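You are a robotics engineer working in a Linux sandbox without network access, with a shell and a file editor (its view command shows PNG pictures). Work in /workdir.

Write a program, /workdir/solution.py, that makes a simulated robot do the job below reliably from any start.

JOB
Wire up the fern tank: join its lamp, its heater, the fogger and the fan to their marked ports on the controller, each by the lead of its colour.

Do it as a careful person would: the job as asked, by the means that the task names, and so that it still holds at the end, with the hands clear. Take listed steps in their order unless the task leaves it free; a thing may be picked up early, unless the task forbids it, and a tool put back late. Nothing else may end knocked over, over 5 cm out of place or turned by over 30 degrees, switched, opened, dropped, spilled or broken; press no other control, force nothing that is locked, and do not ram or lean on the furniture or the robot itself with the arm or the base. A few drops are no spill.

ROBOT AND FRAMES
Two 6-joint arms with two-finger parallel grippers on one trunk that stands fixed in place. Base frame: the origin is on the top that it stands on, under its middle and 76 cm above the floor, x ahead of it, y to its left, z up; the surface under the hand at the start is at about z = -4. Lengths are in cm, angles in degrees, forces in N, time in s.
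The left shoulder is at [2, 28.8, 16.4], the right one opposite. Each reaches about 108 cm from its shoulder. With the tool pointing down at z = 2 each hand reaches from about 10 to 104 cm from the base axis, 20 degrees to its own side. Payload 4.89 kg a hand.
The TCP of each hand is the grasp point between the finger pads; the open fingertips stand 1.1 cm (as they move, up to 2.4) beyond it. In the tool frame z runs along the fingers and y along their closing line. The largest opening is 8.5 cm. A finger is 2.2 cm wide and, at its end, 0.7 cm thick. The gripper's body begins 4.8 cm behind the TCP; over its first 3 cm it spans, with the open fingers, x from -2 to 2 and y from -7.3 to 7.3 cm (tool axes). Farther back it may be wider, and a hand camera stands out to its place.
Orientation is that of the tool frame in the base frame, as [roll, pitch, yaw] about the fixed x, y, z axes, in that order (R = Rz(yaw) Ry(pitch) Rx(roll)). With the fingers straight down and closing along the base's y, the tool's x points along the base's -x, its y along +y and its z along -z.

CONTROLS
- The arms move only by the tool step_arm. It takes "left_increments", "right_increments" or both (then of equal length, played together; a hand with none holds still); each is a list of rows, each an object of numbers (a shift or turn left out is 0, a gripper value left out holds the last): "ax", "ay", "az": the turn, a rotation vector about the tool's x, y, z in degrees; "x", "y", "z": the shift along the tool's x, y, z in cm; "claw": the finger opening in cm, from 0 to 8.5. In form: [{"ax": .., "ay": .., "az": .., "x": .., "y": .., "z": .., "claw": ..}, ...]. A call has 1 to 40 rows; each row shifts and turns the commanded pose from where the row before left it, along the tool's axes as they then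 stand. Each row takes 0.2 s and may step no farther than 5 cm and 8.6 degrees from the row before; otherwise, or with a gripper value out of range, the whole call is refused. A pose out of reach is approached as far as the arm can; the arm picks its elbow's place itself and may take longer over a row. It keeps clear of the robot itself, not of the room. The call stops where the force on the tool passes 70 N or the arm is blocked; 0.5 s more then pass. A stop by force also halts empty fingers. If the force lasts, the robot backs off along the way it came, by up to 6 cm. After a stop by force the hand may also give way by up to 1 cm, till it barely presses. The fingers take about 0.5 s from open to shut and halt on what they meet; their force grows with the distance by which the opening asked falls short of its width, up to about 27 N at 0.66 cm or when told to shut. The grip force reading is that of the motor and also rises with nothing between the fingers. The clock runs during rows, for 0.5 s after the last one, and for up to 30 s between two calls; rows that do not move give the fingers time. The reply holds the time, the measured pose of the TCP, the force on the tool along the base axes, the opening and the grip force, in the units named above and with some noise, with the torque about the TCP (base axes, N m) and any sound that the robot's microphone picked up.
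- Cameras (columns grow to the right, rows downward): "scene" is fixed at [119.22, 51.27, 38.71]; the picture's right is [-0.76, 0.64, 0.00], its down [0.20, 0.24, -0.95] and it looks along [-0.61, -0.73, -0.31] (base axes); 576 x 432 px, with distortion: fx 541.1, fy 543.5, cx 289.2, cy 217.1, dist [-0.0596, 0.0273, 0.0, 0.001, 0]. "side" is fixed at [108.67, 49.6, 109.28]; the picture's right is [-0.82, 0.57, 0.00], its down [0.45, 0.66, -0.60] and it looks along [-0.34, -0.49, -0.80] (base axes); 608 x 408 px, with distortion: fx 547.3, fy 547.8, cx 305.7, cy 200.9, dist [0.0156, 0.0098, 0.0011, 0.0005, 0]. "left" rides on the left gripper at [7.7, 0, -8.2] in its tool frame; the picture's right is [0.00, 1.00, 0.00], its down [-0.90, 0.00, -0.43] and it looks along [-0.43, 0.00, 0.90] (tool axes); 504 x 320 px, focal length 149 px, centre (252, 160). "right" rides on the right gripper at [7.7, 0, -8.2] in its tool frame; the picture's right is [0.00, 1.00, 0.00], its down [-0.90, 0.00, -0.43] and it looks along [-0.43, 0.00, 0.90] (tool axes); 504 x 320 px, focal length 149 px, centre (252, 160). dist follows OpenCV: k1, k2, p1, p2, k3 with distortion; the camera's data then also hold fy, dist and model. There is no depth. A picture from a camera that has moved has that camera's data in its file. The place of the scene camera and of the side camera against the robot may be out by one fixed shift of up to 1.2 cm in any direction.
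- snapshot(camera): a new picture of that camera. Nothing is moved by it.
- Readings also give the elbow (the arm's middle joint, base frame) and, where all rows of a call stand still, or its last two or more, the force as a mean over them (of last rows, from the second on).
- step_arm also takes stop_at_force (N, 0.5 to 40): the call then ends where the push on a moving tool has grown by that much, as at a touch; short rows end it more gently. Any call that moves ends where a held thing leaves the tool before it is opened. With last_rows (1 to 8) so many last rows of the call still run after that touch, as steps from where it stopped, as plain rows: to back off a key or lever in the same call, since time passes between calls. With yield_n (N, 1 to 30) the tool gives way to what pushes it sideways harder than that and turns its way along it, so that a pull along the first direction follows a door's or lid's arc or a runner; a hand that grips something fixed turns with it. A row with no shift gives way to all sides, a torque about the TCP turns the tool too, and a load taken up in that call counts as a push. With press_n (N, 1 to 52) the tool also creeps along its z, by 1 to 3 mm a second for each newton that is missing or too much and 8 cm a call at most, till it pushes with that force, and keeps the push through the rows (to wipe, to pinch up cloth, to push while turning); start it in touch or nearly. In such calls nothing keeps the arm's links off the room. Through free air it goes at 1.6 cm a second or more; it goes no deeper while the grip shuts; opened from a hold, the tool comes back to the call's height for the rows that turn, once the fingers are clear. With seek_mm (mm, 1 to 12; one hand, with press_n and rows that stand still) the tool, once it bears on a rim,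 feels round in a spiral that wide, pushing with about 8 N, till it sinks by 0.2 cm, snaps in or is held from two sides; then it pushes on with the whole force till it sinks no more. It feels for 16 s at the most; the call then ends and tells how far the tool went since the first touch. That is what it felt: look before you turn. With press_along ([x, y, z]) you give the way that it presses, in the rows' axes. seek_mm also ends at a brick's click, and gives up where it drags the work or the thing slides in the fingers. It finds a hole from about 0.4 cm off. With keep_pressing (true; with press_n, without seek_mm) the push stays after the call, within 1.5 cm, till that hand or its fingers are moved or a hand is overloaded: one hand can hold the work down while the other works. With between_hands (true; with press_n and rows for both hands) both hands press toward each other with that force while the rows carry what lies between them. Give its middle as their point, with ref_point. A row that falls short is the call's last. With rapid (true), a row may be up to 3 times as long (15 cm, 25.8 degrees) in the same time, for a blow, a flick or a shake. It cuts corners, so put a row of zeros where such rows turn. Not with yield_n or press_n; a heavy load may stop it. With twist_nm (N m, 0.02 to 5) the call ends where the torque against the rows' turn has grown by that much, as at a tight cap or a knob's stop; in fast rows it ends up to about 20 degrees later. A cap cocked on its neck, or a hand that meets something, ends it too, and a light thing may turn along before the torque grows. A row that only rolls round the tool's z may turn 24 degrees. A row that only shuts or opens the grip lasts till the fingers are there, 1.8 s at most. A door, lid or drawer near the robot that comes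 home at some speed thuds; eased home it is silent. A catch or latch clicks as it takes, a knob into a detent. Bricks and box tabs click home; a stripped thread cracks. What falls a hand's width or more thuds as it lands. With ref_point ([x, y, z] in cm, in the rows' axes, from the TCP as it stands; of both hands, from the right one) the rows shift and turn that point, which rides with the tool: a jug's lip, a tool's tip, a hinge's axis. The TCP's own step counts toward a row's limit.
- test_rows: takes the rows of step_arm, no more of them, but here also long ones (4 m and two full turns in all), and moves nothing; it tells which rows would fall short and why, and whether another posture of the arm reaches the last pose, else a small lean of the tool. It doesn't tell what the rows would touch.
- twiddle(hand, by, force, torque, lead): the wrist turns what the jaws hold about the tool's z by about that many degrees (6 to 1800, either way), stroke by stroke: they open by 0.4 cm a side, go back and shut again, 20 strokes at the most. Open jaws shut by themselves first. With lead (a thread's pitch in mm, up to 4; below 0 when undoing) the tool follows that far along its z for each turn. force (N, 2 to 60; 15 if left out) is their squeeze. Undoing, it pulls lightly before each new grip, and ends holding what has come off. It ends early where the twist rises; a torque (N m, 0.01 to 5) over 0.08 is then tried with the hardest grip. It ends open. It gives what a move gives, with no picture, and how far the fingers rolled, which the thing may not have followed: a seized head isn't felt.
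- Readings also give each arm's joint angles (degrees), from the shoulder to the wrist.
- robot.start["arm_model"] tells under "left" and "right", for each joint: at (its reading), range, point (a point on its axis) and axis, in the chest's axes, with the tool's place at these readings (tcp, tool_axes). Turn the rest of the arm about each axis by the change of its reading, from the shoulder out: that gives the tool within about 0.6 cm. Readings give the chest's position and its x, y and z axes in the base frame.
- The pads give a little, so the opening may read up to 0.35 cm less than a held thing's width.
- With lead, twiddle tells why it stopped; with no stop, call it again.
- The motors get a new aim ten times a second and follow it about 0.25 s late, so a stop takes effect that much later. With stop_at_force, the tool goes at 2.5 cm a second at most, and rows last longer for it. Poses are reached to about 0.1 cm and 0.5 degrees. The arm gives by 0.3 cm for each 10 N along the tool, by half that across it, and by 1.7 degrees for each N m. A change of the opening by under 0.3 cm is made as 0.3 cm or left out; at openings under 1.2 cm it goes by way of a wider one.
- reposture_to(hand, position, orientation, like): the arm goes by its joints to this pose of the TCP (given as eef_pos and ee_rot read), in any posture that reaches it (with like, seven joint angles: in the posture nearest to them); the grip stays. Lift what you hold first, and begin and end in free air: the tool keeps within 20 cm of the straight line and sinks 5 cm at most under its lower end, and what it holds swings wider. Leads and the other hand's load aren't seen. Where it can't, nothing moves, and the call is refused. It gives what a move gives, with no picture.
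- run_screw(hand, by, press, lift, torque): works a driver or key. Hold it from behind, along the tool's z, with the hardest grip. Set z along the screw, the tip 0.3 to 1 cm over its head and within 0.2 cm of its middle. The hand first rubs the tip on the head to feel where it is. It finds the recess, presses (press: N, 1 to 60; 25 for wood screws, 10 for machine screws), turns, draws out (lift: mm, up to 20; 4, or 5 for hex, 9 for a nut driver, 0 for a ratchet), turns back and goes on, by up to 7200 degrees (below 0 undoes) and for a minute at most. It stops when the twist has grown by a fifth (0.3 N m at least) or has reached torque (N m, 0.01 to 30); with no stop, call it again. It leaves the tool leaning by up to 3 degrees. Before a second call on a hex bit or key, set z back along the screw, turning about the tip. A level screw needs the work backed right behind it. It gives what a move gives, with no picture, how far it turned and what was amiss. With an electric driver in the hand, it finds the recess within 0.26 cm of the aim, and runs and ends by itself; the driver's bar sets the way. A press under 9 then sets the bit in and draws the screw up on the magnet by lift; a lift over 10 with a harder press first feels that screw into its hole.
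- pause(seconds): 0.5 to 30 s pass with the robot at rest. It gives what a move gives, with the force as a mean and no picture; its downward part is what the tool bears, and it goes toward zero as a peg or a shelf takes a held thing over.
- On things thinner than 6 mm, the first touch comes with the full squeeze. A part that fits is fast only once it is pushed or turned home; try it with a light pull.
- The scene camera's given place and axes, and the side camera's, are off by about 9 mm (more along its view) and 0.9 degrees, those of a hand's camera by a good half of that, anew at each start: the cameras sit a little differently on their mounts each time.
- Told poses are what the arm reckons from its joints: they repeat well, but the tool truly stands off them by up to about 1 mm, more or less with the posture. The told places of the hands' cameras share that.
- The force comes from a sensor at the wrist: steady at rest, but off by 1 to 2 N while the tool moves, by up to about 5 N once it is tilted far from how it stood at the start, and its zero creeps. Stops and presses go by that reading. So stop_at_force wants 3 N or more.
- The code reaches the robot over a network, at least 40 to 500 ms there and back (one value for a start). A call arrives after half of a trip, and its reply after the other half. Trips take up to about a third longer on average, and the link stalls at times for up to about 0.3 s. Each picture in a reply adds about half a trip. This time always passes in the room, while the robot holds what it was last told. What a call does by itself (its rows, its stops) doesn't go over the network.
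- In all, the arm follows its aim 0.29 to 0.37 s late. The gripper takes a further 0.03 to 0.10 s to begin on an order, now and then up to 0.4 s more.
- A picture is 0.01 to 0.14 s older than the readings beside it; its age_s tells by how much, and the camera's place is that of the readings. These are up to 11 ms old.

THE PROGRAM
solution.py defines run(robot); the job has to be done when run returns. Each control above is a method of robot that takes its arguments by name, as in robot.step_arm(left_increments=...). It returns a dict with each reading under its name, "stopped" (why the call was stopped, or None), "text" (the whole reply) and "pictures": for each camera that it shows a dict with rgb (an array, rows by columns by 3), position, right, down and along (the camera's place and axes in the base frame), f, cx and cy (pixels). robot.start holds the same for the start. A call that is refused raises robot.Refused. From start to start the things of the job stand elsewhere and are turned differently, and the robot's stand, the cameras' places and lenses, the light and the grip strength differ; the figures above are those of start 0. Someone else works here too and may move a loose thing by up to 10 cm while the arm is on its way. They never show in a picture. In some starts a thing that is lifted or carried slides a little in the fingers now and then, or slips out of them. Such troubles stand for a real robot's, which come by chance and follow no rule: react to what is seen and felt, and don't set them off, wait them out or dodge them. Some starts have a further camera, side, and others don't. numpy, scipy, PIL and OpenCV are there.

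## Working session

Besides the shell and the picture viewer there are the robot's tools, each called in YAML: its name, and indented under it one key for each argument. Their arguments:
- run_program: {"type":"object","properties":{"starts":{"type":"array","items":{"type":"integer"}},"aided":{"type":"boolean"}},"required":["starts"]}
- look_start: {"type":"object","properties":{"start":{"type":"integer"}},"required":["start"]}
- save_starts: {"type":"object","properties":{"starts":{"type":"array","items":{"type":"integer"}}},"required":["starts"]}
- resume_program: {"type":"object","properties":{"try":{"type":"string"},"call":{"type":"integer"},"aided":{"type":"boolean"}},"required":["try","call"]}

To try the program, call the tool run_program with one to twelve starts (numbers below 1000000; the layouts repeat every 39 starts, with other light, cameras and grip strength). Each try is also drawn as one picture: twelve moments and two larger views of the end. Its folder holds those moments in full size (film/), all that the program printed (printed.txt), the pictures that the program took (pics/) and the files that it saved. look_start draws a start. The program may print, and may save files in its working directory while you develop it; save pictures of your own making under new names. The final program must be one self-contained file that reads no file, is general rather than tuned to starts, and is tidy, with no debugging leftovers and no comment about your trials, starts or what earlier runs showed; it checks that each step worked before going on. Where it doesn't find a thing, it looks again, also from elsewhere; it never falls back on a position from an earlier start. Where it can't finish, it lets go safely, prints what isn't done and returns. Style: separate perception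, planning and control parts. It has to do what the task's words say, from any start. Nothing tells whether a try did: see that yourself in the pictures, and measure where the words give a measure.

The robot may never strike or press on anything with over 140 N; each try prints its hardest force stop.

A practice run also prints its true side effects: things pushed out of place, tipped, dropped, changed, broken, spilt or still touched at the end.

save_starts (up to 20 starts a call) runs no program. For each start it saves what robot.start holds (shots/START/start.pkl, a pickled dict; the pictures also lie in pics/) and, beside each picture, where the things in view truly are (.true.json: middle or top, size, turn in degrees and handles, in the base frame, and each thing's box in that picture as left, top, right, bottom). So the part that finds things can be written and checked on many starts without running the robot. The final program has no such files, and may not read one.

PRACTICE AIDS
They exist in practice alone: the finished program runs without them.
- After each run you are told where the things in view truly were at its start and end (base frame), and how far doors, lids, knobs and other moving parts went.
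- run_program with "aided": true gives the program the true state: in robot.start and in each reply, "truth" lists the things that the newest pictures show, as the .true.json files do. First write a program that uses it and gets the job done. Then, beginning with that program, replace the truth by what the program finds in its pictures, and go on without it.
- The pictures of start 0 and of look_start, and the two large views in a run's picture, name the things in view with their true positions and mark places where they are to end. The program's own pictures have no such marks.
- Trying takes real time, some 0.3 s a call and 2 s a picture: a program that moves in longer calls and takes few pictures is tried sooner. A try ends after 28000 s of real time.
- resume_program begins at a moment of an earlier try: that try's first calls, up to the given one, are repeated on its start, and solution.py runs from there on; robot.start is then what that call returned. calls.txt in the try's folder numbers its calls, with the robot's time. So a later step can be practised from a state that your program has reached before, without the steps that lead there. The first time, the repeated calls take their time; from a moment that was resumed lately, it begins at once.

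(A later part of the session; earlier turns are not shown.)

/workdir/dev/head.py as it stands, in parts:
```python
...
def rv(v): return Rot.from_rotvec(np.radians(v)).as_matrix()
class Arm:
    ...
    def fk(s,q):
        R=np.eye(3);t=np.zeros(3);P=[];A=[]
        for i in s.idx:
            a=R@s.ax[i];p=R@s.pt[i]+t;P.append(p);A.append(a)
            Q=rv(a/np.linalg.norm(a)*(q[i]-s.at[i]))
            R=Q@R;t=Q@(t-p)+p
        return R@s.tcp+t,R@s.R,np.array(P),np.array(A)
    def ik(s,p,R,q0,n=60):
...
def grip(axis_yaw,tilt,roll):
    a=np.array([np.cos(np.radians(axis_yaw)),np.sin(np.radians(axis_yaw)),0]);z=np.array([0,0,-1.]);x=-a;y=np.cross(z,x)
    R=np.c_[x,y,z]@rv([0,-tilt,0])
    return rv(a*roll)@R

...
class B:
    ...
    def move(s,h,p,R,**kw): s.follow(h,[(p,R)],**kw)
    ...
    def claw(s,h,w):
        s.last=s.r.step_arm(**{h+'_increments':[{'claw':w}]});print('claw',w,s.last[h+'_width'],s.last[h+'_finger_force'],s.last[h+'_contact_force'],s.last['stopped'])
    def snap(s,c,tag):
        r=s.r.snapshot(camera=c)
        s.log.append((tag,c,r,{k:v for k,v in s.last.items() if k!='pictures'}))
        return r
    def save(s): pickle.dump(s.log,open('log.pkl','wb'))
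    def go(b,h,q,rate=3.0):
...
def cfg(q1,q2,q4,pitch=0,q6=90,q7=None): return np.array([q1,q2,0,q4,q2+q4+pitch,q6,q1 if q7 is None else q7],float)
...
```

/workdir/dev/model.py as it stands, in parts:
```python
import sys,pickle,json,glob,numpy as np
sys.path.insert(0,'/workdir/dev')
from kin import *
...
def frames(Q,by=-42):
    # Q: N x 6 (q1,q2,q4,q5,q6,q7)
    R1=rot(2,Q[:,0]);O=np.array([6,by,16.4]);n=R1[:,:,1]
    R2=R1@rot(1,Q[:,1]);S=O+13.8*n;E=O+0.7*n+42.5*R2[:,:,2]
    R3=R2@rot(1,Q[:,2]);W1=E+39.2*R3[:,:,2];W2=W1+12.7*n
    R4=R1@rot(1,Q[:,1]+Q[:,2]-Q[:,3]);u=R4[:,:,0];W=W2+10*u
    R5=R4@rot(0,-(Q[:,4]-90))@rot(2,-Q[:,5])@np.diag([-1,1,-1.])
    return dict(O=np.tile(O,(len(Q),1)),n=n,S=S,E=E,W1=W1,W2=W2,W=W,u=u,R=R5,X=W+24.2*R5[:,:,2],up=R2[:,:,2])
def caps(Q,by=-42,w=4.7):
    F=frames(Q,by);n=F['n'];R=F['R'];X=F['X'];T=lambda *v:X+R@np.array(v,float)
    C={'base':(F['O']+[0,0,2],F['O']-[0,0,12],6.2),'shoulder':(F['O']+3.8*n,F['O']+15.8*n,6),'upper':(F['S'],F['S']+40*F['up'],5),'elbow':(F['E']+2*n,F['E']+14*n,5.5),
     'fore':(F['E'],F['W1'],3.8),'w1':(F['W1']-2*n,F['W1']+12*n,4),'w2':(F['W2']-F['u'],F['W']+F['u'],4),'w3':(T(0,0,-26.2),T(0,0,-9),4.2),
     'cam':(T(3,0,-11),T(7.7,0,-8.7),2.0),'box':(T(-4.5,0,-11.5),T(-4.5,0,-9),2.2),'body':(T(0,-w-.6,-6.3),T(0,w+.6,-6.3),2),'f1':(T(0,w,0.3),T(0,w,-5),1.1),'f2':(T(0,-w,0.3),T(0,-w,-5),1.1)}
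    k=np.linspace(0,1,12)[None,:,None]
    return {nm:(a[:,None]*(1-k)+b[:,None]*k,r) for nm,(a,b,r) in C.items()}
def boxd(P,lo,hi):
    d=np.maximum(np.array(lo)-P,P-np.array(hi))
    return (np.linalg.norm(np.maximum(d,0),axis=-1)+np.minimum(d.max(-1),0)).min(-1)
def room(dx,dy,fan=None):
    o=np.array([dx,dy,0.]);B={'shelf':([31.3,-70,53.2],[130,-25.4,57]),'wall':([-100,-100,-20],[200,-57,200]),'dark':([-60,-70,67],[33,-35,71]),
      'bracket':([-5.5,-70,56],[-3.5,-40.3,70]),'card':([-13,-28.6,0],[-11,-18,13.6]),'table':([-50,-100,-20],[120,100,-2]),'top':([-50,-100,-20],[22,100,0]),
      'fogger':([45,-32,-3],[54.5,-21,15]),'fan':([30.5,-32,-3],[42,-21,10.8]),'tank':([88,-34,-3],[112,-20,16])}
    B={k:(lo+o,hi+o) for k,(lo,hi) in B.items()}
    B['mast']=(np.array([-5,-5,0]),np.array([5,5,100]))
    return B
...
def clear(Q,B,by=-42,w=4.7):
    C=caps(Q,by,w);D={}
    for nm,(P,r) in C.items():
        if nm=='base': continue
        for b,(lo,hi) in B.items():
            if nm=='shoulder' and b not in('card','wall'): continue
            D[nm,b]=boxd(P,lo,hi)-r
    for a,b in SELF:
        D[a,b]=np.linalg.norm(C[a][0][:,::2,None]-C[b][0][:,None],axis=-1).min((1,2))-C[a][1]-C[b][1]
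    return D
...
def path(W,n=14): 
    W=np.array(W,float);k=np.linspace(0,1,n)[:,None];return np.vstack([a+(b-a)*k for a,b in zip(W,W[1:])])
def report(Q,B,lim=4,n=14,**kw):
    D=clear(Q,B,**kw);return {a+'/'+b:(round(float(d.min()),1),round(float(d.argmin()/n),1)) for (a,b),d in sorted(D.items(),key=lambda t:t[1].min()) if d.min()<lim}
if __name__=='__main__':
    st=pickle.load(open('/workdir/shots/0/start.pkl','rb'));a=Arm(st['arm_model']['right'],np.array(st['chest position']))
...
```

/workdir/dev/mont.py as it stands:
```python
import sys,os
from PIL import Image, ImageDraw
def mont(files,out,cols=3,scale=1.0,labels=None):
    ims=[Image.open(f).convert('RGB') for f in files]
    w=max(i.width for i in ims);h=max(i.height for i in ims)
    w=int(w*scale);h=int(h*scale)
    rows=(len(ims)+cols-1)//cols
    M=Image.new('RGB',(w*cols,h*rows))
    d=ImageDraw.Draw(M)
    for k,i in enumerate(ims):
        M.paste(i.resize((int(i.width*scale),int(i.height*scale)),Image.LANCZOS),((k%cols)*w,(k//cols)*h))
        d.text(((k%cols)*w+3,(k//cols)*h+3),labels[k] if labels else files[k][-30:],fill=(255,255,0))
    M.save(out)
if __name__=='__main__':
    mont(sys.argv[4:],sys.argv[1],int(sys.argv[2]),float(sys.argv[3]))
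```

```bash
cd /workdir; python - <<'E'
import re
s=open('dev/model.py').read()
s=s.replace("""            D[nm,b]=boxd(P,lo,hi)-r""","""            if b=='bracket':
                dx=np.maximum(np.maximum(lo[0]-P[...,0],P[...,0]-hi[0]),0);dn=np.maximum((P[...,1]-hi[1])-(P[...,2]-lo[2]),0)*.707
                D[nm,b]=np.hypot(dx,dn).min(-1)-r
            else: D[nm,b]=boxd(P,lo,hi)-r""").replace("'bracket':([-5.5,-70,56],[-3.5,-40.3,70])","'bracket':([-5.8,-70,60],[-3.3,-41.2,70])")
open('dev/model.py','w').write(s)
E
cat > dev/optroute.py <<'E'
import sys;sys.path.insert(0,'/workdir/dev')
from model import *
import time
BACK=[((0,0),[-3.7,-26,129.1,103.1,90,-3.7]),((0,0),[9.5,-30.6,131.3,100.7,90,9.5]),((-5,0),[-21,-27.2,136.9,109.6,90,-21]),((-5,0),[-3.6,-25.9,129,103,90,-3.6]),((-5,0),[-15.1,-20,125.7,105.7,90,-15]),((-5,-5),[0,-22.1,127,105,90,0]),((-5,-5),[5.6,-36.3,130.4,94.2,90,5.6])]
FRONT=[((0,0),[14.4,5.1,111.8,116.9,90,14]),((0,0),[0.5,.8,116.5,117,90,0])]
RO={o:room(*o) for o in((0,0),(-5,0),(-5,-5))}
def c(v): return np.array([v[0],v[1],v[2],v[1]+v[2]+v[3],v[4],v[5]])
def cost(Q,B,w,first=False):
    D=clear(Q,B,w=w);t=0
    for (a,b),d in D.items():
        m=2.0 if b in('base','shoulder','upper','fore','mast') else 3.5
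        if b=='dark':m=2
        t+=(np.maximum(m-d,0)**3).mean()
    return t+100*np.maximum(Q[:,2]-161,0).sum()
def search(f,x,sig,T):
    rng=np.random.default_rng(0);x=np.array(x,float);best=f(x);t0=time.time()
    while time.time()-t0<T:
        y=x+rng.normal(size=x.shape)*sig*rng.choice([.3,1,2])*(rng.random(x.shape)<.25);v=f(y)
        if v<best: x,best=y,v
    return x,best
def back(x,q): return [q,c([q[0],q[1],*x[0,2:5],q[5]]),c([q[0],q[1],*x[1,2:]]),c([x[2,0],min(q[1],-26),*x[2,2:]])]
if __name__=='__main__':
  if sys.argv[1]=='back':
    x0=np.array([[0,0,142,5,90,0],[0,0,156,60,70,0],[-35,0,158,70,62,0],[-35,-10,160,75,62,0],[-22,2,158,75,62,0],[0,5,148,70,62,0]],float)
    def f(x):
        t=0
        for o,q in BACK: t+=cost(path(back(x,np.array(q)),5),RO[o],1.5)
        for o in((0,0),(-5,0)): t+=4*cost(path([c([x[2,0],-26,*x[2,2:]])]+[c(v) for v in x[3:]],8),RO[o],1.5)
        return t+1e-4*np.abs(x-x0).sum()
    x,b=search(f,x0,np.array([1.5,1.5,1.5,6,6,10]),200);x=x.round();print(x.tolist(),b)
    for o,q in BACK: print(o,q[:2],report(path(back(x,np.array(q))+[c(v) for v in x[3:]]),RO[o],2.6,w=1.5))
  else:
    x0=np.array([[0,5,148,70,62,0],[25,6,140,65,80,10],[50,8,120,20,90,30],[50,30,88,0,90,40],[50,54,50,0,90,40],[22,55,48,0,90,22]],float)
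    def f(x):
        x[0]=x0[0];x[-1]=x0[-1]
        return sum(cost(path([c(v) for v in x],8),RO[o],1.5) for o in RO)+2e-4*np.abs(x-x0).sum()
    x,b=search(f,x0,np.array([1.5,1.5,2,6,6,10]),200);x=x.round();print(x.tolist(),b)
    for o in RO: print(o,report(path([c(v) for v in x]),RO[o],3.5,w=1.5))
    for v in x: print(frames(c(v)[None])['X'])
E
OMP_NUM_THREADS=1 python dev/optroute.py back > /tmp/a.txt & OMP_NUM_THREADS=1 python dev/optroute.py main > /tmp/b.txt; wait; cat /tmp/a.txt /tmp/b.txt
```

```text
[[-19.0, -22.0, 161.0, 62.0, 116.0, -4.0], [-2.0, -9.0, 161.0, 63.0, 86.0, -1.0], [-49.0, -1.0, 161.0, 67.0, 54.0, -7.0], [-27.0, 8.0, 161.0, 78.0, 61.0, 64.0], [-10.0, 1.0, 153.0, 72.0, 46.0, -8.0], [-18.0, 4.0, 152.0, 69.0, 71.0, -1.0]] 53.744544766392096
(0, 0) [-3.7, -26] {'w3/shelf': (1.3, 0.0), 'fore/bracket': (1.6, 0.0), 'elbow/bracket': (2.0, 3.4), 'w1/base': (2.3, 2.2)}
(0, 0) [9.5, -30.6] {'fore/bracket': (1.1, 0.0), 'w3/shelf': (1.5, 0.0), 'elbow/bracket': (1.9, 3.5), 'w1/base': (2.2, 2.9)}
(-5, 0) [-21, -27.2] {'w1/base': (2.3, 2.9)}
(-5, 0) [-3.6, -25.9] {'elbow/bracket': (0.7, 0.0), 'fore/bracket': (1.0, 0.0), 'w3/shelf': (1.3, 0.0), 'w1/base': (2.3, 2.9)}
(-5, 0) [-15.1, -20] {'elbow/bracket': (1.1, 0.0), 'w3/shelf': (1.3, 0.0), 'fore/bracket': (1.4, 0.0), 'w1/base': (2.3, 2.9)}
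(-5, -5) [0, -22.1] {'w3/shelf': (1.6, 0.0), 'w1/base': (2.3, 2.9), 'elbow/bracket': (2.4, 0.0)}
(-5, -5) [5.6, -36.3] {'w3/shelf': (1.1, 0.0), 'w1/base': (2.1, 2.6), 'w2/shelf': (2.6, 0.0)}
[[0.0, 5.0, 148.0, 70.0, 62.0, 0.0], [24.0, 6.0, 138.0, 66.0, 80.0, 9.0], [-33.0, -4.0, 161.0, 81.0, 91.0, 29.0], [82.0, 29.0, 96.0, 2.0, 91.0, 40.0], [-5.0, 63.0, 39.0, 9.0, 12.0, 41.0], [22.0, 55.0, 48.0, 0.0, 90.0, 22.0]] 1.9720749252575527
(0, 0) {'w2/mast': (0.5, 2.9), 'shoulder/card': (0.6, 3.4), 'w1/mast': (1.7, 2.9), 'fore/mast': (1.8, 2.9), 'elbow/mast': (2.1, 3.2), 'elbow/dark': (2.6, 1.6), 'f2/fogger': (2.6, 2.4), 'w1/base': (2.9, 1.9), 'f2/wall': (3.0, 1.9), 'w1/wall': (3.1, 3.9), 'cam/fogger': (3.1, 2.3), 'w2/shoulder': (3.3, 1.9), 'elbow/bracket': (3.3, 1.9), 'elbow/shelf': (3.4, 3.5), 'upper/card': (3.4, 3.4)}
(-5, 0) {'w2/mast': (0.5, 2.9), 'w1/mast': (1.7, 2.9), 'fore/mast': (1.8, 2.9), 'elbow/mast': (2.1, 3.2), 'elbow/dark': (2.6, 1.6), 'w1/base': (2.9, 1.9), 'fore/shelf': (3.0, 2.6), 'elbow/shelf': (3.0, 3.4), 'f2/wall': (3.0, 1.9), 'w1/wall': (3.1, 3.9), 'cam/fogger': (3.1, 2.3), 'w2/shoulder': (3.3, 1.9)}
(-5, -5) {'w2/mast': (0.5, 2.9), 'w1/mast': (1.7, 2.9), 'fore/mast': (1.8, 2.9), 'elbow/mast': (2.1, 3.2), 'shoulder/card': (2.2, 3.1), 'elbow/dark': (2.6, 2.1), 'w1/base': (2.9, 1.9), 'fore/shelf': (3.0, 2.6), 'w2/shoulder': (3.3, 1.9)}
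[[ 51.  -17.2  25.9]]
[[47.6 -4.2 26.4]]
[[ 44.8 -51.7  28.8]]
[[ 2.  22.7  7.3]]
[[ 95.8 -12.6  24.1]]
[[77.9  1.5  7.8]]
```

```bash
cd /workdir; cat > dev/rt.py <<'E'
import sys;sys.path.insert(0,'/workdir/dev')
from optroute import *
for qa in (-35,-39):
  print('qa',qa)
  for o,q in BACK:
    W=[q,c([q[0],q[1],146,10,90,q[5]]),c([q[0],q[1],159,55,75,0]),c([qa,q[1],160,70,62,0]),c([qa,-10,160,75,62,0]),c([-22,3,158,75,62,0]),c([0,5,148,70,62,0])]
    print(o,q[:2],report(path(W,30),RO[o],2.8,30,w=1.5))
for o,q in FRONT:
    W=[q,c([q[0],q[1],q[2]+1,25,90,q[5]]),c([q[0],4,135,65,80,q[5]]),c([25,6,140,65,80,10])]
    print(o,q[:2],report(path(W,30),RO[o],2.8,30))
for qb in (40,45,50,55):
  for o in RO:
    W=[c(v) for v in [[0,5,148,70,62,0],[25,6,140,65,80,10],[qb,8,120,20,90,30],[qb,30,88,0,90,40],[qb,56,48,0,90,40],[22,56,48,0,90,22]]]
    print(qb,o,report(path(W,30),RO[o],2.6,30,w=1.5))
E
python dev/rt.py
```

```text
qa -35
(0, 0) [-3.7, -26] {'f1/fan': (0.7, 1.0), 'f2/fan': (0.7, 1.0), 'w3/shelf': (1.3, 0.0), 'elbow/bracket': (1.5, 3.9), 'fore/bracket': (1.6, 3.9), 'f2/fogger': (2.5, 1.5), 'elbow/dark': (2.6, 4.7), 'f1/fogger': (2.8, 1.5)}
(0, 0) [9.5, -30.6] {'fore/bracket': (1.1, 0.0), 'w3/shelf': (1.5, 0.0), 'elbow/bracket': (1.5, 3.9), 'f2/fan': (1.8, 1.0), 'f1/fan': (1.9, 1.0), 'elbow/dark': (2.6, 4.7)}
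(-5, 0) [-21, -27.2] {'elbow/dark': (2.6, 4.7)}
(-5, 0) [-3.6, -25.9] {'f2/fogger': (-1.3, 1.3), 'f1/fogger': (-1.2, 1.3), 'elbow/bracket': (0.7, 0.0), 'f1/fan': (0.7, 1.0), 'f2/fan': (0.7, 1.0), 'fore/bracket': (1.0, 0.0), 'w3/shelf': (1.3, 0.0), 'elbow/dark': (2.6, 4.7)}
(-5, 0) [-15.1, -20] {'f1/fogger': (0.5, 1.6), 'elbow/bracket': (1.1, 0.0), 'w3/shelf': (1.3, 0.0), 'fore/bracket': (1.4, 0.0), 'body/fogger': (1.7, 1.1), 'elbow/dark': (2.6, 4.7), 'fore/shelf': (2.8, 0.0)}
(-5, -5) [0, -22.1] {'f2/fogger': (-1.9, 1.4), 'f1/fan': (-0.4, 1.0), 'f2/fan': (-0.4, 1.0), 'f1/fogger': (-0.3, 1.3), 'w3/shelf': (1.6, 0.0), 'elbow/bracket': (2.4, 0.0), 'elbow/dark': (2.6, 4.8), 'fore/bracket': (2.6, 0.0)}
(-5, -5) [5.6, -36.3] {'w3/shelf': (1.1, 0.0), 'w2/shelf': (2.6, 0.0), 'elbow/dark': (2.6, 4.8), 'w1/base': (2.7, 3.0)}
qa -39
(0, 0) [-3.7, -26] {'f1/fan': (0.7, 1.0), 'f2/fan': (0.7, 1.0), 'w3/shelf': (1.3, 0.0), 'fore/bracket': (1.6, 0.0), 'elbow/bracket': (2.0, 3.9), 'w1/wall': (2.3, 4.0), 'f2/fogger': (2.5, 1.5), 'elbow/dark': (2.6, 4.7), 'f1/fogger': (2.8, 1.5)}
(0, 0) [9.5, -30.6] {'fore/bracket': (1.1, 0.0), 'w3/shelf': (1.5, 0.0), 'f2/fan': (1.8, 1.0), 'f1/fan': (1.9, 1.0), 'elbow/bracket': (2.0, 3.9), 'w1/wall': (2.3, 4.0), 'elbow/dark': (2.6, 4.7)}
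(-5, 0) [-21, -27.2] {'w1/wall': (2.3, 4.0), 'elbow/dark': (2.6, 4.7)}
(-5, 0) [-3.6, -25.9] {'f2/fogger': (-1.3, 1.3), 'f1/fogger': (-1.2, 1.3), 'elbow/bracket': (0.7, 0.0), 'f1/fan': (0.7, 1.0), 'f2/fan': (0.7, 1.0), 'fore/bracket': (1.0, 0.0), 'w3/shelf': (1.3, 0.0), 'w1/wall': (2.3, 4.0), 'elbow/dark': (2.6, 4.7)}
(-5, 0) [-15.1, -20] {'f1/fogger': (0.5, 1.6), 'elbow/bracket': (1.1, 0.0), 'w3/shelf': (1.3, 0.0), 'fore/bracket': (1.4, 0.0), 'body/fogger': (1.7, 1.1), 'w1/wall': (2.3, 4.0), 'elbow/dark': (2.6, 4.7), 'fore/shelf': (2.8, 0.0)}
(-5, -5) [0, -22.1] {'f2/fogger': (-1.9, 1.4), 'f1/fan': (-0.4, 1.0), 'f2/fan': (-0.4, 1.0), 'f1/fogger': (-0.3, 1.3), 'w3/shelf': (1.6, 0.0), 'elbow/bracket': (2.4, 0.0), 'elbow/dark': (2.6, 4.8), 'fore/bracket': (2.6, 0.0)}
(-5, -5) [5.6, -36.3] {'w3/shelf': (1.1, 0.0), 'w2/shelf': (2.6, 0.0), 'elbow/dark': (2.6, 4.8), 'w1/base': (2.7, 3.0)}
(0, 0) [14.4, 5.1] {'f2/fogger': (0.4, 0.0), 'fore/shelf': (1.5, 0.0), 'elbow/dark': (2.7, 2.0)}
(0, 0) [0.5, 0.8] {'f1/fogger': (0.3, 0.0), 'f2/fogger': (0.5, 0.0), 'fore/shelf': (2.5, 0.0), 'elbow/dark': (2.6, 0.0), 'w3/shelf': (2.6, 1.0)}
40 (0, 0) {'shoulder/card': (1.5, 2.0), 'fore/shelf': (2.1, 3.0), 'elbow/shelf': (2.5, 3.3)}
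40 (-5, 0) {'elbow/shelf': (-1.4, 3.2), 'fore/shelf': (-1.2, 3.0)}
40 (-5, -5) {'fore/shelf': (1.1, 3.1), 'elbow/shelf': (1.4, 3.1)}
45 (0, 0) {'shoulder/card': (0.8, 2.0)}
45 (-5, 0) {'fore/shelf': (0.2, 3.0), 'elbow/shelf': (0.4, 3.2)}
45 (-5, -5) {}
50 (0, 0) {'shoulder/card': (0.5, 2.0)}
50 (-5, 0) {'fore/shelf': (2.2, 3.0), 'elbow/shelf': (2.5, 3.2)}
50 (-5, -5) {}
55 (0, 0) {'shoulder/card': (0.5, 1.9), 'elbow/mast': (1.8, 3.5)}
55 (-5, 0) {'elbow/mast': (1.8, 3.5)}
55 (-5, -5) {'elbow/mast': (1.8, 3.5)}
```

```bash
cd /workdir; cat > dev/rt.py <<'E'
import sys;sys.path.insert(0,'/workdir/dev')
from optroute import *
qa=-38
for d,p,s,p2 in ((15,45,80,70),(14,45,90,80),(16,50,90,85)):
  print(d,p,s,p2)
  for o,q in BACK:
    W=[q,c([q[0],q[1],q[2]+d,p,s,q[5]]),c([q[0],q[1],159,p2,70,0]),c([qa,q[1],160,p2,62,0]),c([qa,-10,160,75,62,0]),c([-24,3,158,75,62,0]),c([0,5,148,70,62,0])]
    r=report(path(W,30)[3:],RO[o],2.6,30,w=1.5);print(o,q[:2],r)
E
python dev/rt.py
```

```text
15 45 80 70
(0, 0) [-3.7, -26] {'w3/shelf': (1.5, 0.0), 'fore/bracket': (1.8, 0.0), 'elbow/bracket': (1.9, 3.8), 'w1/wall': (2.5, 3.9)}
(0, 0) [9.5, -30.6] {'fore/bracket': (1.3, 0.0), 'w3/shelf': (1.8, 0.0), 'elbow/bracket': (1.9, 3.8), 'w1/wall': (2.5, 3.9)}
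(-5, 0) [-21, -27.2] {'w1/wall': (2.5, 3.9)}
(-5, 0) [-3.6, -25.9] {'elbow/bracket': (0.7, 0.0), 'fore/bracket': (1.0, 0.0), 'w3/shelf': (1.5, 0.0), 'w1/wall': (2.5, 3.9)}
(-5, 0) [-15.1, -20] {'elbow/bracket': (1.1, 0.0), 'fore/bracket': (1.4, 0.0), 'w3/shelf': (1.5, 0.0), 'w1/wall': (2.5, 3.9)}
(-5, -5) [0, -22.1] {'w3/shelf': (1.8, 0.0), 'elbow/bracket': (2.4, 0.0)}
(-5, -5) [5.6, -36.3] {'w3/shelf': (1.2, 0.0)}
14 45 90 80
(0, 0) [-3.7, -26] {'w3/shelf': (1.4, 0.0), 'fore/bracket': (1.7, 0.0), 'elbow/bracket': (1.9, 3.8), 'w1/wall': (2.5, 3.9)}
(0, 0) [9.5, -30.6] {'fore/bracket': (1.3, 0.0), 'w3/shelf': (1.7, 0.0), 'elbow/bracket': (1.9, 3.8), 'w1/wall': (2.5, 3.9)}
(-5, 0) [-21, -27.2] {'w1/wall': (2.5, 3.9)}
(-5, 0) [-3.6, -25.9] {'elbow/bracket': (0.7, 0.0), 'fore/bracket': (1.0, 0.0), 'w3/shelf': (1.4, 0.0), 'w1/wall': (2.5, 3.9)}
(-5, 0) [-15.1, -20] {'elbow/bracket': (1.1, 0.0), 'fore/bracket': (1.4, 0.0), 'w3/shelf': (1.4, 0.0), 'w1/wall': (2.5, 3.9)}
(-5, -5) [0, -22.1] {'w3/shelf': (1.7, 0.0), 'elbow/bracket': (2.4, 0.0)}
(-5, -5) [5.6, -36.3] {'w3/shelf': (1.2, 0.0)}
16 50 90 85
(0, 0) [-3.7, -26] {'w3/shelf': (1.5, 0.0), 'fore/bracket': (1.8, 0.0), 'elbow/bracket': (1.9, 3.8), 'w1/wall': (2.5, 3.9)}
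(0, 0) [9.5, -30.6] {'fore/bracket': (1.3, 0.0), 'w3/shelf': (1.8, 0.0), 'elbow/bracket': (1.9, 3.8), 'w1/wall': (2.5, 3.9)}
(-5, 0) [-21, -27.2] {'w1/wall': (2.5, 3.9)}
(-5, 0) [-3.6, -25.9] {'elbow/bracket': (0.7, 0.0), 'fore/bracket': (1.0, 0.0), 'w3/shelf': (1.5, 0.0), 'w1/wall': (2.5, 3.9)}
(-5, 0) [-15.1, -20] {'elbow/bracket': (1.1, 0.0), 'fore/bracket': (1.4, 0.0), 'w3/shelf': (1.5, 0.0), 'w1/wall': (2.5, 3.9)}
(-5, -5) [0, -22.1] {'w3/shelf': (1.8, 0.0), 'elbow/bracket': (2.4, 0.0)}
(-5, -5) [5.6, -36.3] {'w3/shelf': (1.2, 0.0)}
```

```bash
cd /workdir; cat > dev/reach.py <<'E'
import sys;sys.path.insert(0,'/workdir/dev')
from model import *
st=pickle.load(open('/workdir/shots/0/start.pkl','rb'));A={h:Arm(st['arm_model'][h],np.array(st['chest position'])) for h in('left','right')}
seed={'right':np.array([15,55,0,48,103,90,60.]),'left':np.array([-50,30,0,80,110,90,40.])}
def sol(h,body,yaw,tilt,roll):
    R=grip(yaw,tilt,roll);t=np.radians(tilt)
    off=grip(0,tilt,0).T@np.array([1.2,0,-(2.4*np.cos(t)+1.1*np.sin(t)+.08-.65)])
    q,e=A[h].ik(np.array(body)-R@off,R,seed[h],150);return q,e
for bx,by in((69.8,-19.5),(68.4,-17.3),(62.9,-18.9),(62.9,-23.9)):
    print('board',bx,by)
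    for h,nm,x,y,z,yaw in [('right','FAN',1.4,-1.5,0,-90),('right','FANback',1.4,4,3,-90),('right','FOG',10.2,-1.5,0,-90),('right','heater',24.7,-1.5,-.8,-90),('right','heaterback',24.7,4,2,-90),('right','lamp',24.7,-1.5,12.6,-90),('right','lampback',24.7,4,14,-90),('right','red',28.2,11.4,-2.3,0),('right','redup',28.2,11.4,6,0),('right','blue',24.1,1.2,-2.3,-25),('right','blueup',24.1,1.2,6,-25),
        ('left','LAMP',14.6,-1.5,0,-90),('left','HEAT',5.8,-1.5,0,-90),('left','FOG',10.2,-1.5,0,-90),('left','fan',-32.5,-1.5,0,-90),('left','yn',-24,4.6,-2.3,-179),('left','bn',-28,1.2,-2.3,-155)]:
        o=[]
        for r in range(-40,51,10):
            q,e=sol(h,[bx+x,by+y,z],yaw,30,r);o.append('%3d/%3d'%(q[1],q[3]) if e<.05 else '   -   ')
        print(f'{h[0]} {nm:10s}',' '.join(o))
E
python dev/reach.py
```

```text
board 69.8 -19.5
r FAN         70/ 27  61/ 45  54/ 58  48/ 69  44/ 78  42/ 87  41/ 94  42/ 99  44/103  49/105
r FANback       -     65/ 32  56/ 48  50/ 60  45/ 71  42/ 80  41/ 87  41/ 93  43/ 98  46/100
r FOG           -       -     69/ 27  60/ 46  55/ 59  51/ 69  49/ 78  49/ 84  51/ 88  54/ 90
r heater        -       -       -       -       -     76/ 20  69/ 39  66/ 50  66/ 57  68/ 60
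r heaterback    -       -       -       -       -       -     72/ 28  67/ 42  67/ 50  68/ 54
r lamp          -       -       -       -       -       -     62/ 32  57/ 46  56/ 56  57/ 61
r lampback      -       -       -       -       -       -     70/ 15  61/ 37  58/ 48  59/ 54
r red           -     82/ 18  76/ 29  72/ 37  69/ 43  67/ 48  67/ 51  67/ 54  69/ 55  72/ 54
r redup         -     77/ 16  71/ 27  67/ 35  64/ 41  62/ 47  61/ 51  61/ 54  62/ 56  64/ 56
r blue        87/  6  75/ 29  69/ 41  65/ 51  61/ 59  59/ 65  58/ 70  58/ 74  60/ 77  63/ 78
r blueup        -     70/ 26  64/ 39  59/ 49  55/ 57  53/ 64  51/ 70  51/ 75  52/ 78  55/ 80
l LAMP          -       -       -       -       -     74/ 28  70/ 40  69/ 48  69/ 53  71/ 55
l HEAT          -       -     80/ 11  69/ 34  64/ 47  61/ 56  59/ 63  59/ 68  61/ 71  63/ 72
l FOG           -       -       -       -     71/ 32  66/ 44  64/ 53  64/ 59  65/ 62  67/ 64
l fan         42/ 91  39/ 96  37/100  36/104  35/108  36/110  37/113  40/114  44/114  49/113
l yn            -     68/ 32  60/ 47  55/ 58  50/ 67  47/ 75  45/ 82  44/ 88  44/ 92  45/ 96
l bn          72/ 27  62/ 45  55/ 59  49/ 71  45/ 81  42/ 89  40/ 97  41/104  43/108  47/111
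board 68.4 -17.3
r FAN         69/ 29  60/ 46  53/ 58  48/ 69  44/ 79  42/ 87  41/ 94  41/ 99  44/103  48/105
r FANback       -     64/ 33  56/ 48  50/ 60  45/ 71  42/ 79  41/ 87  41/ 93  43/ 97  46/100
r FOG           -       -     68/ 29  60/ 47  54/ 59  51/ 70  49/ 78  49/ 84  50/ 89  54/ 91
r heater        -       -       -       -       -     74/ 23  68/ 41  65/ 51  65/ 58  68/ 61
r heaterback    -       -       -       -       -       -     71/ 29  67/ 43  66/ 51  68/ 55
r lamp          -       -       -       -       -       -     61/ 34  57/ 48  55/ 57  56/ 62
r lampback      -       -       -       -       -       -     68/ 17  60/ 37  58/ 48  58/ 55
r red           -     82/ 19  76/ 30  71/ 38  68/ 44  67/ 49  66/ 53  66/ 56  68/ 57  71/ 56
r redup         -     77/ 18  70/ 29  66/ 36  63/ 43  61/ 48  60/ 53  60/ 56  61/ 58  64/ 58
r blue        85/  9  74/ 30  68/ 43  64/ 52  60/ 60  58/ 67  57/ 72  58/ 76  59/ 79  62/ 80
r blueup        -     70/ 28  63/ 40  58/ 50  54/ 59  52/ 66  50/ 72  50/ 76  51/ 80  54/ 82
l LAMP          -       -       -       -     75/ 24  69/ 39  66/ 49  65/ 56  66/ 60  68/ 62
l HEAT          -       -     71/ 29  64/ 44  60/ 55  57/ 63  56/ 69  57/ 74  58/ 77  61/ 78
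l FOG           -       -       -     72/ 27  66/ 42  62/ 52  61/ 60  60/ 65  62/ 69  64/ 71
l fan         40/ 96  37/101  35/105  33/109  33/112  34/115  35/117  38/118  42/118  48/117
l yn          71/ 28  62/ 44  56/ 55  51/ 65  47/ 73  44/ 81  42/ 87  41/ 93  42/ 97  43/100
l bn          66/ 40  58/ 54  51/ 66  46/ 77  42/ 86  39/ 95  38/102  38/108  41/113  45/116
board 62.9 -18.9
r FAN         58/ 52  51/ 63  46/ 73  41/ 82  38/ 90  36/ 98  35/104  37/109  40/113  45/114
r FANback     61/ 41  54/ 54  47/ 65  43/ 74  39/ 83  36/ 91  35/ 97  36/103  38/107  42/109
r FOG         79/ 10  65/ 37  57/ 52  51/ 64  47/ 74  44/ 83  43/ 90  43/ 96  46/ 99  50/101
r heater        -       -       -       -     68/ 33  62/ 49  59/ 60  58/ 68  59/ 73  61/ 75
r heaterback    -       -       -       -     74/ 16  64/ 39  60/ 52  58/ 61  58/ 67  61/ 70
r lamp          -       -       -       -     65/ 19  55/ 41  50/ 55  48/ 65  47/ 72  49/ 76
r lampback      -       -       -       -       -     61/ 28  54/ 45  50/ 57  49/ 65  51/ 70
r red         73/ 40  69/ 47  65/ 52  62/ 58  60/ 62  59/ 66  59/ 69  59/ 71  61/ 72  65/ 71
r redup       67/ 40  63/ 46  59/ 51  56/ 56  54/ 61  52/ 65  52/ 69  52/ 71  54/ 73  57/ 73
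r blue        69/ 43  64/ 53  59/ 61  56/ 68  54/ 75  52/ 80  52/ 85  53/ 89  55/ 91  58/ 91
r blueup      63/ 42  58/ 51  54/ 59  50/ 66  47/ 73  45/ 79  44/ 85  44/ 89  46/ 92  49/ 94
l LAMP          -       -       -     72/ 28  66/ 42  62/ 52  61/ 60  61/ 65  62/ 68  64/ 70
l HEAT          -     70/ 32  63/ 46  58/ 56  55/ 64  53/ 71  53/ 77  54/ 81  56/ 83  59/ 84
l FOG           -       -     71/ 30  64/ 44  60/ 54  58/ 63  57/ 69  57/ 73  59/ 76  61/ 77
l fan         38/101  36/105  34/109  33/112  32/114  33/116  35/118  38/119  42/118  48/117
l yn          67/ 37  59/ 50  53/ 61  48/ 71  44/ 79  41/ 87  39/ 93  39/ 99  39/103  41/107
l bn          62/ 48  54/ 60  48/ 72  43/ 82  40/ 91  37/ 99  36/106  37/112  40/117  46/119
board 62.9 -23.9
r FAN         55/ 58  48/ 69  43/ 78  39/ 87  36/ 95  34/103  34/109  35/114  39/117  45/119
r FANback     57/ 50  50/ 61  44/ 71  39/ 80  36/ 89  33/ 96  33/103  33/108  36/112  41/114
r FOG         70/ 27  61/ 45  54/ 58  48/ 69  44/ 79  42/ 87  41/ 95  42/100  45/104  49/105
r heater        -       -       -     74/ 19  64/ 42  59/ 55  56/ 65  56/ 72  57/ 77  60/ 79
r heaterback    -       -       -       -     67/ 31  60/ 47  57/ 59  56/ 67  56/ 72  59/ 75
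r lamp          -       -       -       -     59/ 31  52/ 48  48/ 60  45/ 70  45/ 76  47/ 80
r lampback      -       -       -       -     67/ 13  55/ 39  50/ 53  47/ 63  47/ 71  48/ 75
r red         69/ 49  65/ 55  62/ 59  59/ 64  58/ 68  57/ 71  57/ 73  58/ 75  60/ 75  63/ 75
r redup       63/ 50  59/ 54  56/ 59  53/ 63  51/ 66  50/ 70  50/ 73  50/ 75  52/ 76  55/ 76
r blue        65/ 52  61/ 59  57/ 66  54/ 73  52/ 79  51/ 84  50/ 88  51/ 91  54/ 93  57/ 94
r blueup      59/ 51  55/ 58  51/ 65  48/ 71  45/ 77  43/ 83  42/ 88  43/ 92  45/ 94  48/ 96
l LAMP          -       -       -       -     73/ 28  68/ 41  65/ 50  65/ 56  66/ 59  68/ 61
l HEAT          -     80/ 12  69/ 34  64/ 46  60/ 55  58/ 63  57/ 68  57/ 72  59/ 75  62/ 76
l FOG           -       -     84/  3  71/ 31  65/ 44  62/ 53  61/ 60  61/ 65  62/ 68  65/ 69
l fan         42/ 94  40/ 98  38/101  37/104  36/106  37/108  38/110  41/110  45/110  50/108
l yn          82/  7  67/ 34  59/ 49  53/ 61  49/ 70  45/ 79  43/ 86  43/ 92  43/ 97  45/101
l bn          70/ 31  61/ 48  54/ 61  48/ 73  44/ 83  41/ 91  40/ 99  41/105  44/110  49/112
```

```bash
cd /workdir; cat > dev/collect.py <<'E'

def via(q):
    a,b,d,t=q[0],q[1],q[3],q[6]
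    if b<-5: W=[cfg(a,b,d+15,45,80,t),cfg(a,b,159,70,70,0),cfg(-38,b,160,70,62,0),cfg(-38,-10,160,75,62,0),cfg(-24,3,158,75,62,0),cfg(0,5,148,70,62,0)]
    else: W=[cfg(a,b,d+1,25,90,t),cfg(a,4,135,65,80,t)]
    return W+[cfg(25,6,140,65,80,10),cfg(51,8,120,20,90,30),cfg(51,30,88,0,90,40),cfg(51,56,48,0,90,40),cfg(22,56,48,0,90,22)]
def run(robot):
    b=B(robot);np.set_printoptions(precision=1)
    import builtins
    T={t['name']:t for t in robot.start['truth']};bd=T['climate set board'];c=np.array([*bd['centre'][:2],0]);yaw=(bd['yaw']%360)-180
    P=lambda *v:c+rv([0,0,yaw])@np.array(v,float)
    def mv(h,p,g,tag=None,claw=None):
        import io,contextlib
        with contextlib.redirect_stdout(io.StringIO()) as f:
            try: b.move(h,p,grip(g[0]+yaw,*g[1:]),claw=claw,step=3.5,still=2)
            except SystemError: pass
        if b.last['stopped'] or 'leant' in b.last['text']: print(f.getvalue()[:300]);raise SystemError
        if tag: b.snap(h,tag)
    mv('left',[55,14,22],(0,0,0),'L0')
    mv('left',[50,4,12],(-90,15,0),'S1');mv('left',[70,4,12],(-90,15,10),'S2')
    mv('left',P(-20,6,4),(-90,30,0),'fog_far',1.3);mv('left',P(-20,3,2.5),(-90,30,0),'fog_near');mv('left',P(-22,8,8),(-90,30,0))
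    mv('left',P(-24,9,8),(-179,0,0),'near0',8.5);mv('left',P(-24,9,6),(-179,30,0),'near30')
    mv('left',[48,10,22],(-90,10,0));mv('left',[45,55,28],(0,0,0))
    for i,q in enumerate(via(b.last['right_joint angles'])):
        if b.go('right',q,1.5): b.save();return
        if i==0: b.last=robot.step_arm(right_increments=[{'claw':2.0}])
    print('entered',b.last['t'])
    b.claw('right',8.5);b.snap('right','R0')
    mv('right',P(22,9,5),(0,15,0),'far15');mv('right',P(24,9,4),(0,30,0),'far30')
    mv('right',P(24.7,7,4),(-90,30,22),'heat',1.3);mv('right',P(24.7,4,15),(-90,30,25),'lamp');mv('right',P(24.7,7,4),(-90,30,22))
    mv('right',P(10.2,6,4),(-90,30,-20),'ctl');b.snap('scene','end')
    b.save()
E
cat dev/head.py dev/collect.py > solution.py
```

```text
(no output)
```

run_program:
  starts: [1,15,26]
  aided: true

```text
start 1: the program ran to its end; ended at 45 s after 21 calls; force stops 0; side effects: none; picture: runs/010_start1/film.png
truly, at the start (base frame, cm): blue lead middle [67.4, -18.3, -2.7]; blue barrel plug middle [93.5, -19.1, -2.3], turned 78.0 degrees; blue barrel plug middle [41.3, -17.5, -2.3], turned -80.0 degrees; yellow lead middle [71.5, -15.0, -2.7]; yellow barrel plug middle [97.6, -15.8, -2.3], turned 82.0 degrees; yellow barrel plug middle [45.4, -14.2, -2.3], turned -80.0 degrees; green lead middle [67.6, -11.4, -2.7]; green barrel plug middle [93.7, -12.3, -2.3], turned 86.0 degrees; green barrel plug middle [41.5, -10.7, -2.3], turned -83.0 degrees; red lead middle [71.7, -8.2, -2.7]; red barrel plug middle [97.8, -9.0, -2.3], turned 84.0 degrees; red barrel plug middle [45.7, -7.4, -2.3], turned -77.0 degrees; airing fan middle [36.6, -26.5, 3.9], turned 178.0 degrees; fogger middle [49.1, -26.9, 6.0],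 turned 178.0 degrees; climate set board middle [69.4, -19.5, -1.2], turned 178.0 degrees
truly, at the end (base frame, cm): blue lead middle [67.4, -18.3, -2.7]; blue barrel plug middle [93.5, -19.1, -2.3], turned 78.0 degrees; blue barrel plug middle [41.3, -17.5, -2.3], turned -80.0 degrees; yellow lead middle [71.5, -15.0, -2.7]; yellow barrel plug middle [97.6, -15.8, -2.3], turned 82.0 degrees; yellow barrel plug middle [45.4, -14.2, -2.3], turned -80.0 degrees; green lead middle [67.6, -11.4, -2.7]; green barrel plug middle [93.7, -12.3, -2.3], turned 86.0 degrees; green barrel plug middle [41.5, -10.7, -2.3], turned -83.0 degrees; red lead middle [71.7, -8.2, -2.7]; red barrel plug middle [97.8, -9.0, -2.3], turned 84.0 degrees; red barrel plug middle [45.7, -7.4, -2.3], turned -77.0 degrees; fogger middle [49.1, -26.9, 6.0], turned 178.0 degrees; airing fan middle [36.6, -26.5, 3.9], turned 178.0 degrees; climate set board middle [69.4, -19.5, -1.2], turned 178.0 degrees; controller middle [77.1, -27.8, 0.5], turned 178.0 degrees
go [ -3.6 -25.9   0.  159.  203.1  70.    0. ] [-4.1, -26.5, 0.0, 158.8, 201.5, 69.7, -0.6] []
go [-38.  -25.9   0.  160.  204.1  62.    0. ] [-6.0, -26.2, 0.0, 158.9, 202.1, 69.1, -0.4] ["right hand out of reach, approached as far as the arm can: row 2 (row 2: the arm would meet the robot's body; short by 0.6 cm and 1.0 degrees)"]

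start 15: the program ran to its end; ended at 49 s after 21 calls; force stops 0; side effects: none; picture: runs/010_start15/film.png
truly, at the start (base frame, cm): blue lead middle [61.4, -17.0, -2.7]; blue barrel plug middle [87.5, -18.3, -2.3], turned 77.0 degrees; blue barrel plug middle [35.4, -15.7, -2.3], turned -82.0 degrees; yellow lead middle [65.6, -13.8, -2.7]; yellow barrel plug middle [91.6, -15.1, -2.3], turned 81.0 degrees; yellow barrel plug middle [39.5, -12.5, -2.3], turned -81.0 degrees; green lead middle [61.7, -10.2, -2.7]; green barrel plug middle [87.8, -11.5, -2.3], turned 85.0 degrees; green barrel plug middle [35.7, -8.9, -2.3], turned -84.0 degrees; red lead middle [65.9, -7.0, -2.7]; red barrel plug middle [92.0, -8.4, -2.3], turned 83.0 degrees; red barrel plug middle [39.9, -5.7, -2.3], turned -78.0 degrees; fogger middle [43.0, -25.3, 6.0], turned 177.0 degrees; airing fan middle [30.5, -24.7, 3.9], turned 177.0 degrees; climate set board middle [63.3, -18.3, -1.2], turned 177.0 degrees; controller middle [70.9, -26.7, 0.5], turned 177.0 degrees
truly, at the end (base frame, cm): blue lead middle [61.4, -17.0, -2.7]; blue barrel plug middle [87.5, -18.3, -2.3], turned 77.0 degrees; blue barrel plug middle [35.4, -15.7, -2.3], turned -82.0 degrees; yellow lead middle [65.6, -13.8, -2.7]; yellow barrel plug middle [91.6, -15.1, -2.3], turned 81.0 degrees; yellow barrel plug middle [39.5, -12.5, -2.3], turned -81.0 degrees; green lead middle [61.7, -10.2, -2.7]; green barrel plug middle [87.8, -11.5, -2.3], turned 85.0 degrees; green barrel plug middle [35.7, -8.9, -2.3], turned -84.0 degrees; red lead middle [65.9, -7.0, -2.7]; red barrel plug middle [92.0, -8.4, -2.3], turned 83.0 degrees; red barrel plug middle [39.9, -5.7, -2.3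], turned -78.0 degrees; fogger middle [43.0, -25.3, 6.0], turned 177.0 degrees; airing fan middle [30.5, -24.7, 3.9], turned 177.0 degrees; climate set board middle [63.3, -18.3, -1.2], turned 177.0 degrees; controller middle [70.9, -26.7, 0.5], turned 177.0 degrees
go [-38.  -25.8   0.  160.  204.2  62.    0. ] [-3.5, -25.8, 0.0, 159.0, 202.9, 69.9, -0.3] ["right hand out of reach, approached as far as the arm can: row 1 (row 1: the arm would meet the robot's body; short by 0.9 cm and 1.0 degrees)"]

start 26: the program ran to its end; ended at 57 s after 21 calls; force stops 0; side effects: none; picture: runs/010_start26/film.png
truly, at the start (base frame, cm): blue lead middle [61.2, -22.5, -2.7]; blue barrel plug middle [87.2, -22.2, -2.3], turned 81.0 degrees; blue barrel plug middle [35.1, -22.7, -2.3], turned -78.0 degrees; yellow lead middle [65.2, -19.0, -2.7]; yellow barrel plug middle [91.2, -18.8, -2.3], turned 84.0 degrees; yellow barrel plug middle [39.1, -19.2, -2.3], turned -78.0 degrees; green lead middle [61.1, -15.6, -2.7]; green barrel plug middle [87.2, -15.4, -2.3], turned 88.0 degrees; green barrel plug middle [35.0, -15.9, -2.3], turned -80.0 degrees; red lead middle [65.1, -12.2, -2.7]; red barrel plug middle [91.1, -12.0, -2.3], turned 87.0 degrees; red barrel plug middle [39.0, -12.4, -2.3], turned -75.0 degrees; airing fan middle [30.7, -31.9, 3.9], turned -180.0 degrees; fogger middle [43.2, -31.8, 6.0], turned -180.0 degrees; climate set board middle [63.2, -23.6, -1.2], turned -180.0 degrees
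truly, at the end (base frame, cm): blue lead middle [61.2, -22.5, -2.7]; blue barrel plug middle [87.2, -22.2, -2.3], turned 81.0 degrees; blue barrel plug middle [35.1, -22.7, -2.3], turned -78.0 degrees; yellow lead middle [65.2, -19.0, -2.7]; yellow barrel plug middle [91.2, -18.8, -2.3], turned 84.0 degrees; yellow barrel plug middle [39.1, -19.2, -2.3], turned -78.0 degrees; green lead middle [61.1, -15.6, -2.7]; green barrel plug middle [87.2, -15.4, -2.3], turned 88.0 degrees; green barrel plug middle [35.0, -15.9, -2.3], turned -80.0 degrees; red lead middle [65.1, -12.2, -2.7]; red barrel plug middle [91.1, -12.0, -2.3], turned 87.0 degrees; red barrel plug middle [39.0, -12.4, -2.3], turned -75.0 degrees; fogger middle [43.2, -31.8, 6.0], turned -180.0 degrees; airing fan middle [30.7, -31.9, 3.9], turned -180.0 degrees; climate set board middle [63.2, -23.6, -1.2], turned -180.0 degrees
go [  5.6 -36.3   0.  159.  192.7  70.    0. ] [6.4, -35.8, 0.0, 158.6, 192.2, 71.5, 0.4] []
go [-38.  -36.3   0.  160.  193.7  62.    0. ] [5.4, -35.6, 0.0, 158.7, 192.6, 70.8, 0.7] ["right hand out of reach, approached as far as the arm can: row 1 (row 1: the arm would meet the robot's body; short by 0.4 cm and 1.0 degrees)"]
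```

```bash
cd /workdir; cat > dev/t.py <<'E'

def run(robot):
    b=B(robot);a=b.arm['right'];q=np.array(b.last['right_joint angles']);A,Bq,D,T=q[0],q[1],q[3],q[6]
    for Q4,p,s in [(157,70,70),(155,70,70),(153,70,70),(151,70,70),(157,85,70),(157,55,70),(157,70,90),(155,70,90),(159,90,90),(157,70,45)]:
        W=[q,cfg(A,Bq,D+15,45,80,T),cfg(A,Bq,Q4,p,s,0),cfg(-36,Bq,Q4,p,s,0),cfg(-36,-10,Q4,p,s,0),cfg(-24,3,Q4,p,s,0),cfg(0,5,148,70,62,0)]
        P=[a.fk(q)[:2]]+[a.fk(u+(v-u)*k/6)[:2] for u,v in zip(W,W[1:]) for k in range(1,7)]
        rows=[dict(zip(('x','y','z','ax','ay','az'),map(float,[*(R0.T@(p1-p0)),*Rot.from_matrix(R0.T@R).as_rotvec(degrees=True)]))) for (p0,R0),(p1,R) in zip(P,P[1:])]
        r=robot.test_rows(right_increments=rows);print(Q4,p,s,r['text'][:260].replace('\n',' | '))
    print(r.keys())
E
cat dev/head.py dev/t.py > solution.py; python dev/mont.py dev/m1.png 3 1.0 $(ls runs/010_start1/pics/*left.png | tail -7 | head -6); ls runs/010_start1/pics | head -30
```

```text
000_left.json
000_left.png
000_right.json
000_right.png
000_scene.json
000_scene.png
000_side.json
000_side.png
002_left.json
002_left.png
005_left.json
005_left.png
007_left.json
007_left.png
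010_left.json
010_left.png
012_left.json
012_left.png
016_left.json
016_left.png
018_left.json
018_left.png
```

run_program:
  starts: [1]
  aided: true

```text
start 1: the program ran to its end; ended at 1 s after 10 calls; force stops 0; side effects: none; picture: runs/011_start1/film.png
truly, at the start (base frame, cm): blue lead middle [67.4, -18.3, -2.7]; blue barrel plug middle [93.5, -19.1, -2.3], turned 78.0 degrees; blue barrel plug middle [41.3, -17.5, -2.3], turned -80.0 degrees; yellow lead middle [71.5, -15.0, -2.7]; yellow barrel plug middle [97.6, -15.8, -2.3], turned 82.0 degrees; yellow barrel plug middle [45.4, -14.2, -2.3], turned -80.0 degrees; green lead middle [67.6, -11.4, -2.7]; green barrel plug middle [93.7, -12.3, -2.3], turned 86.0 degrees; green barrel plug middle [41.5, -10.7, -2.3], turned -83.0 degrees; red lead middle [71.7, -8.2, -2.7]; red barrel plug middle [97.8, -9.0, -2.3], turned 84.0 degrees; red barrel plug middle [45.7, -7.4, -2.3], turned -77.0 degrees; airing fan middle [36.6, -26.5, 3.9], turned 178.0 degrees; fogger middle [49.1, -26.9, 6.0], turned 178.0 degrees; climate set board middle [69.4, -19.5, -1.2], turned 178.0 degrees
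truly, at the end (base frame, cm): blue lead middle [67.4, -18.3, -2.7]; blue barrel plug middle [93.5, -19.1, -2.3], turned 78.0 degrees; blue barrel plug middle [41.3, -17.5, -2.3], turned -80.0 degrees; yellow lead middle [71.5, -15.0, -2.7]; yellow barrel plug middle [97.6, -15.8, -2.3], turned 82.0 degrees; yellow barrel plug middle [45.4, -14.2, -2.3], turned -80.0 degrees; green lead middle [67.6, -11.4, -2.7]; green barrel plug middle [93.7, -12.3, -2.3], turned 86.0 degrees; green barrel plug middle [41.5, -10.7, -2.3], turned -83.0 degrees; red lead middle [71.7, -8.2, -2.7]; red barrel plug middle [97.8, -9.0, -2.3], turned 84.0 degrees; red barrel plug middle [45.7, -7.4, -2.3], turned -77.0 degrees; airing fan middle [36.6, -26.5, 3.9], turned 178.0 degrees; fogger middle [49.1, -26.9, 6.0], turned 178.0 degrees; climate set board middle [69.4, -19.5, -1.2], turned 178.0 degrees
157 70 70 every row is in reach
155 70 70 every row is in reach
153 70 70 every row is in reach
151 70 70 every row is in reach
157 85 70 every row is in reach
157 55 70 every row is in reach
157 70 90 every row is in reach
155 70 90 every row is in reach
159 90 90 right hand would fall short: row 13, 14, 15, 16, 17, 18, 19, 20, 21, 22, 23, 24, 25, 26, 27, 28, 29, 30, 31, 32, 33 (row 13: the arm would meet the robot's body; short by 2.6 cm and 4.0 degrees; another posture of the arm reaches the last pose)
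157 70 45 every row is in reach
dict_keys(['stopped', 'text', 'every row is in reach', 'truth', 'pictures'])
```

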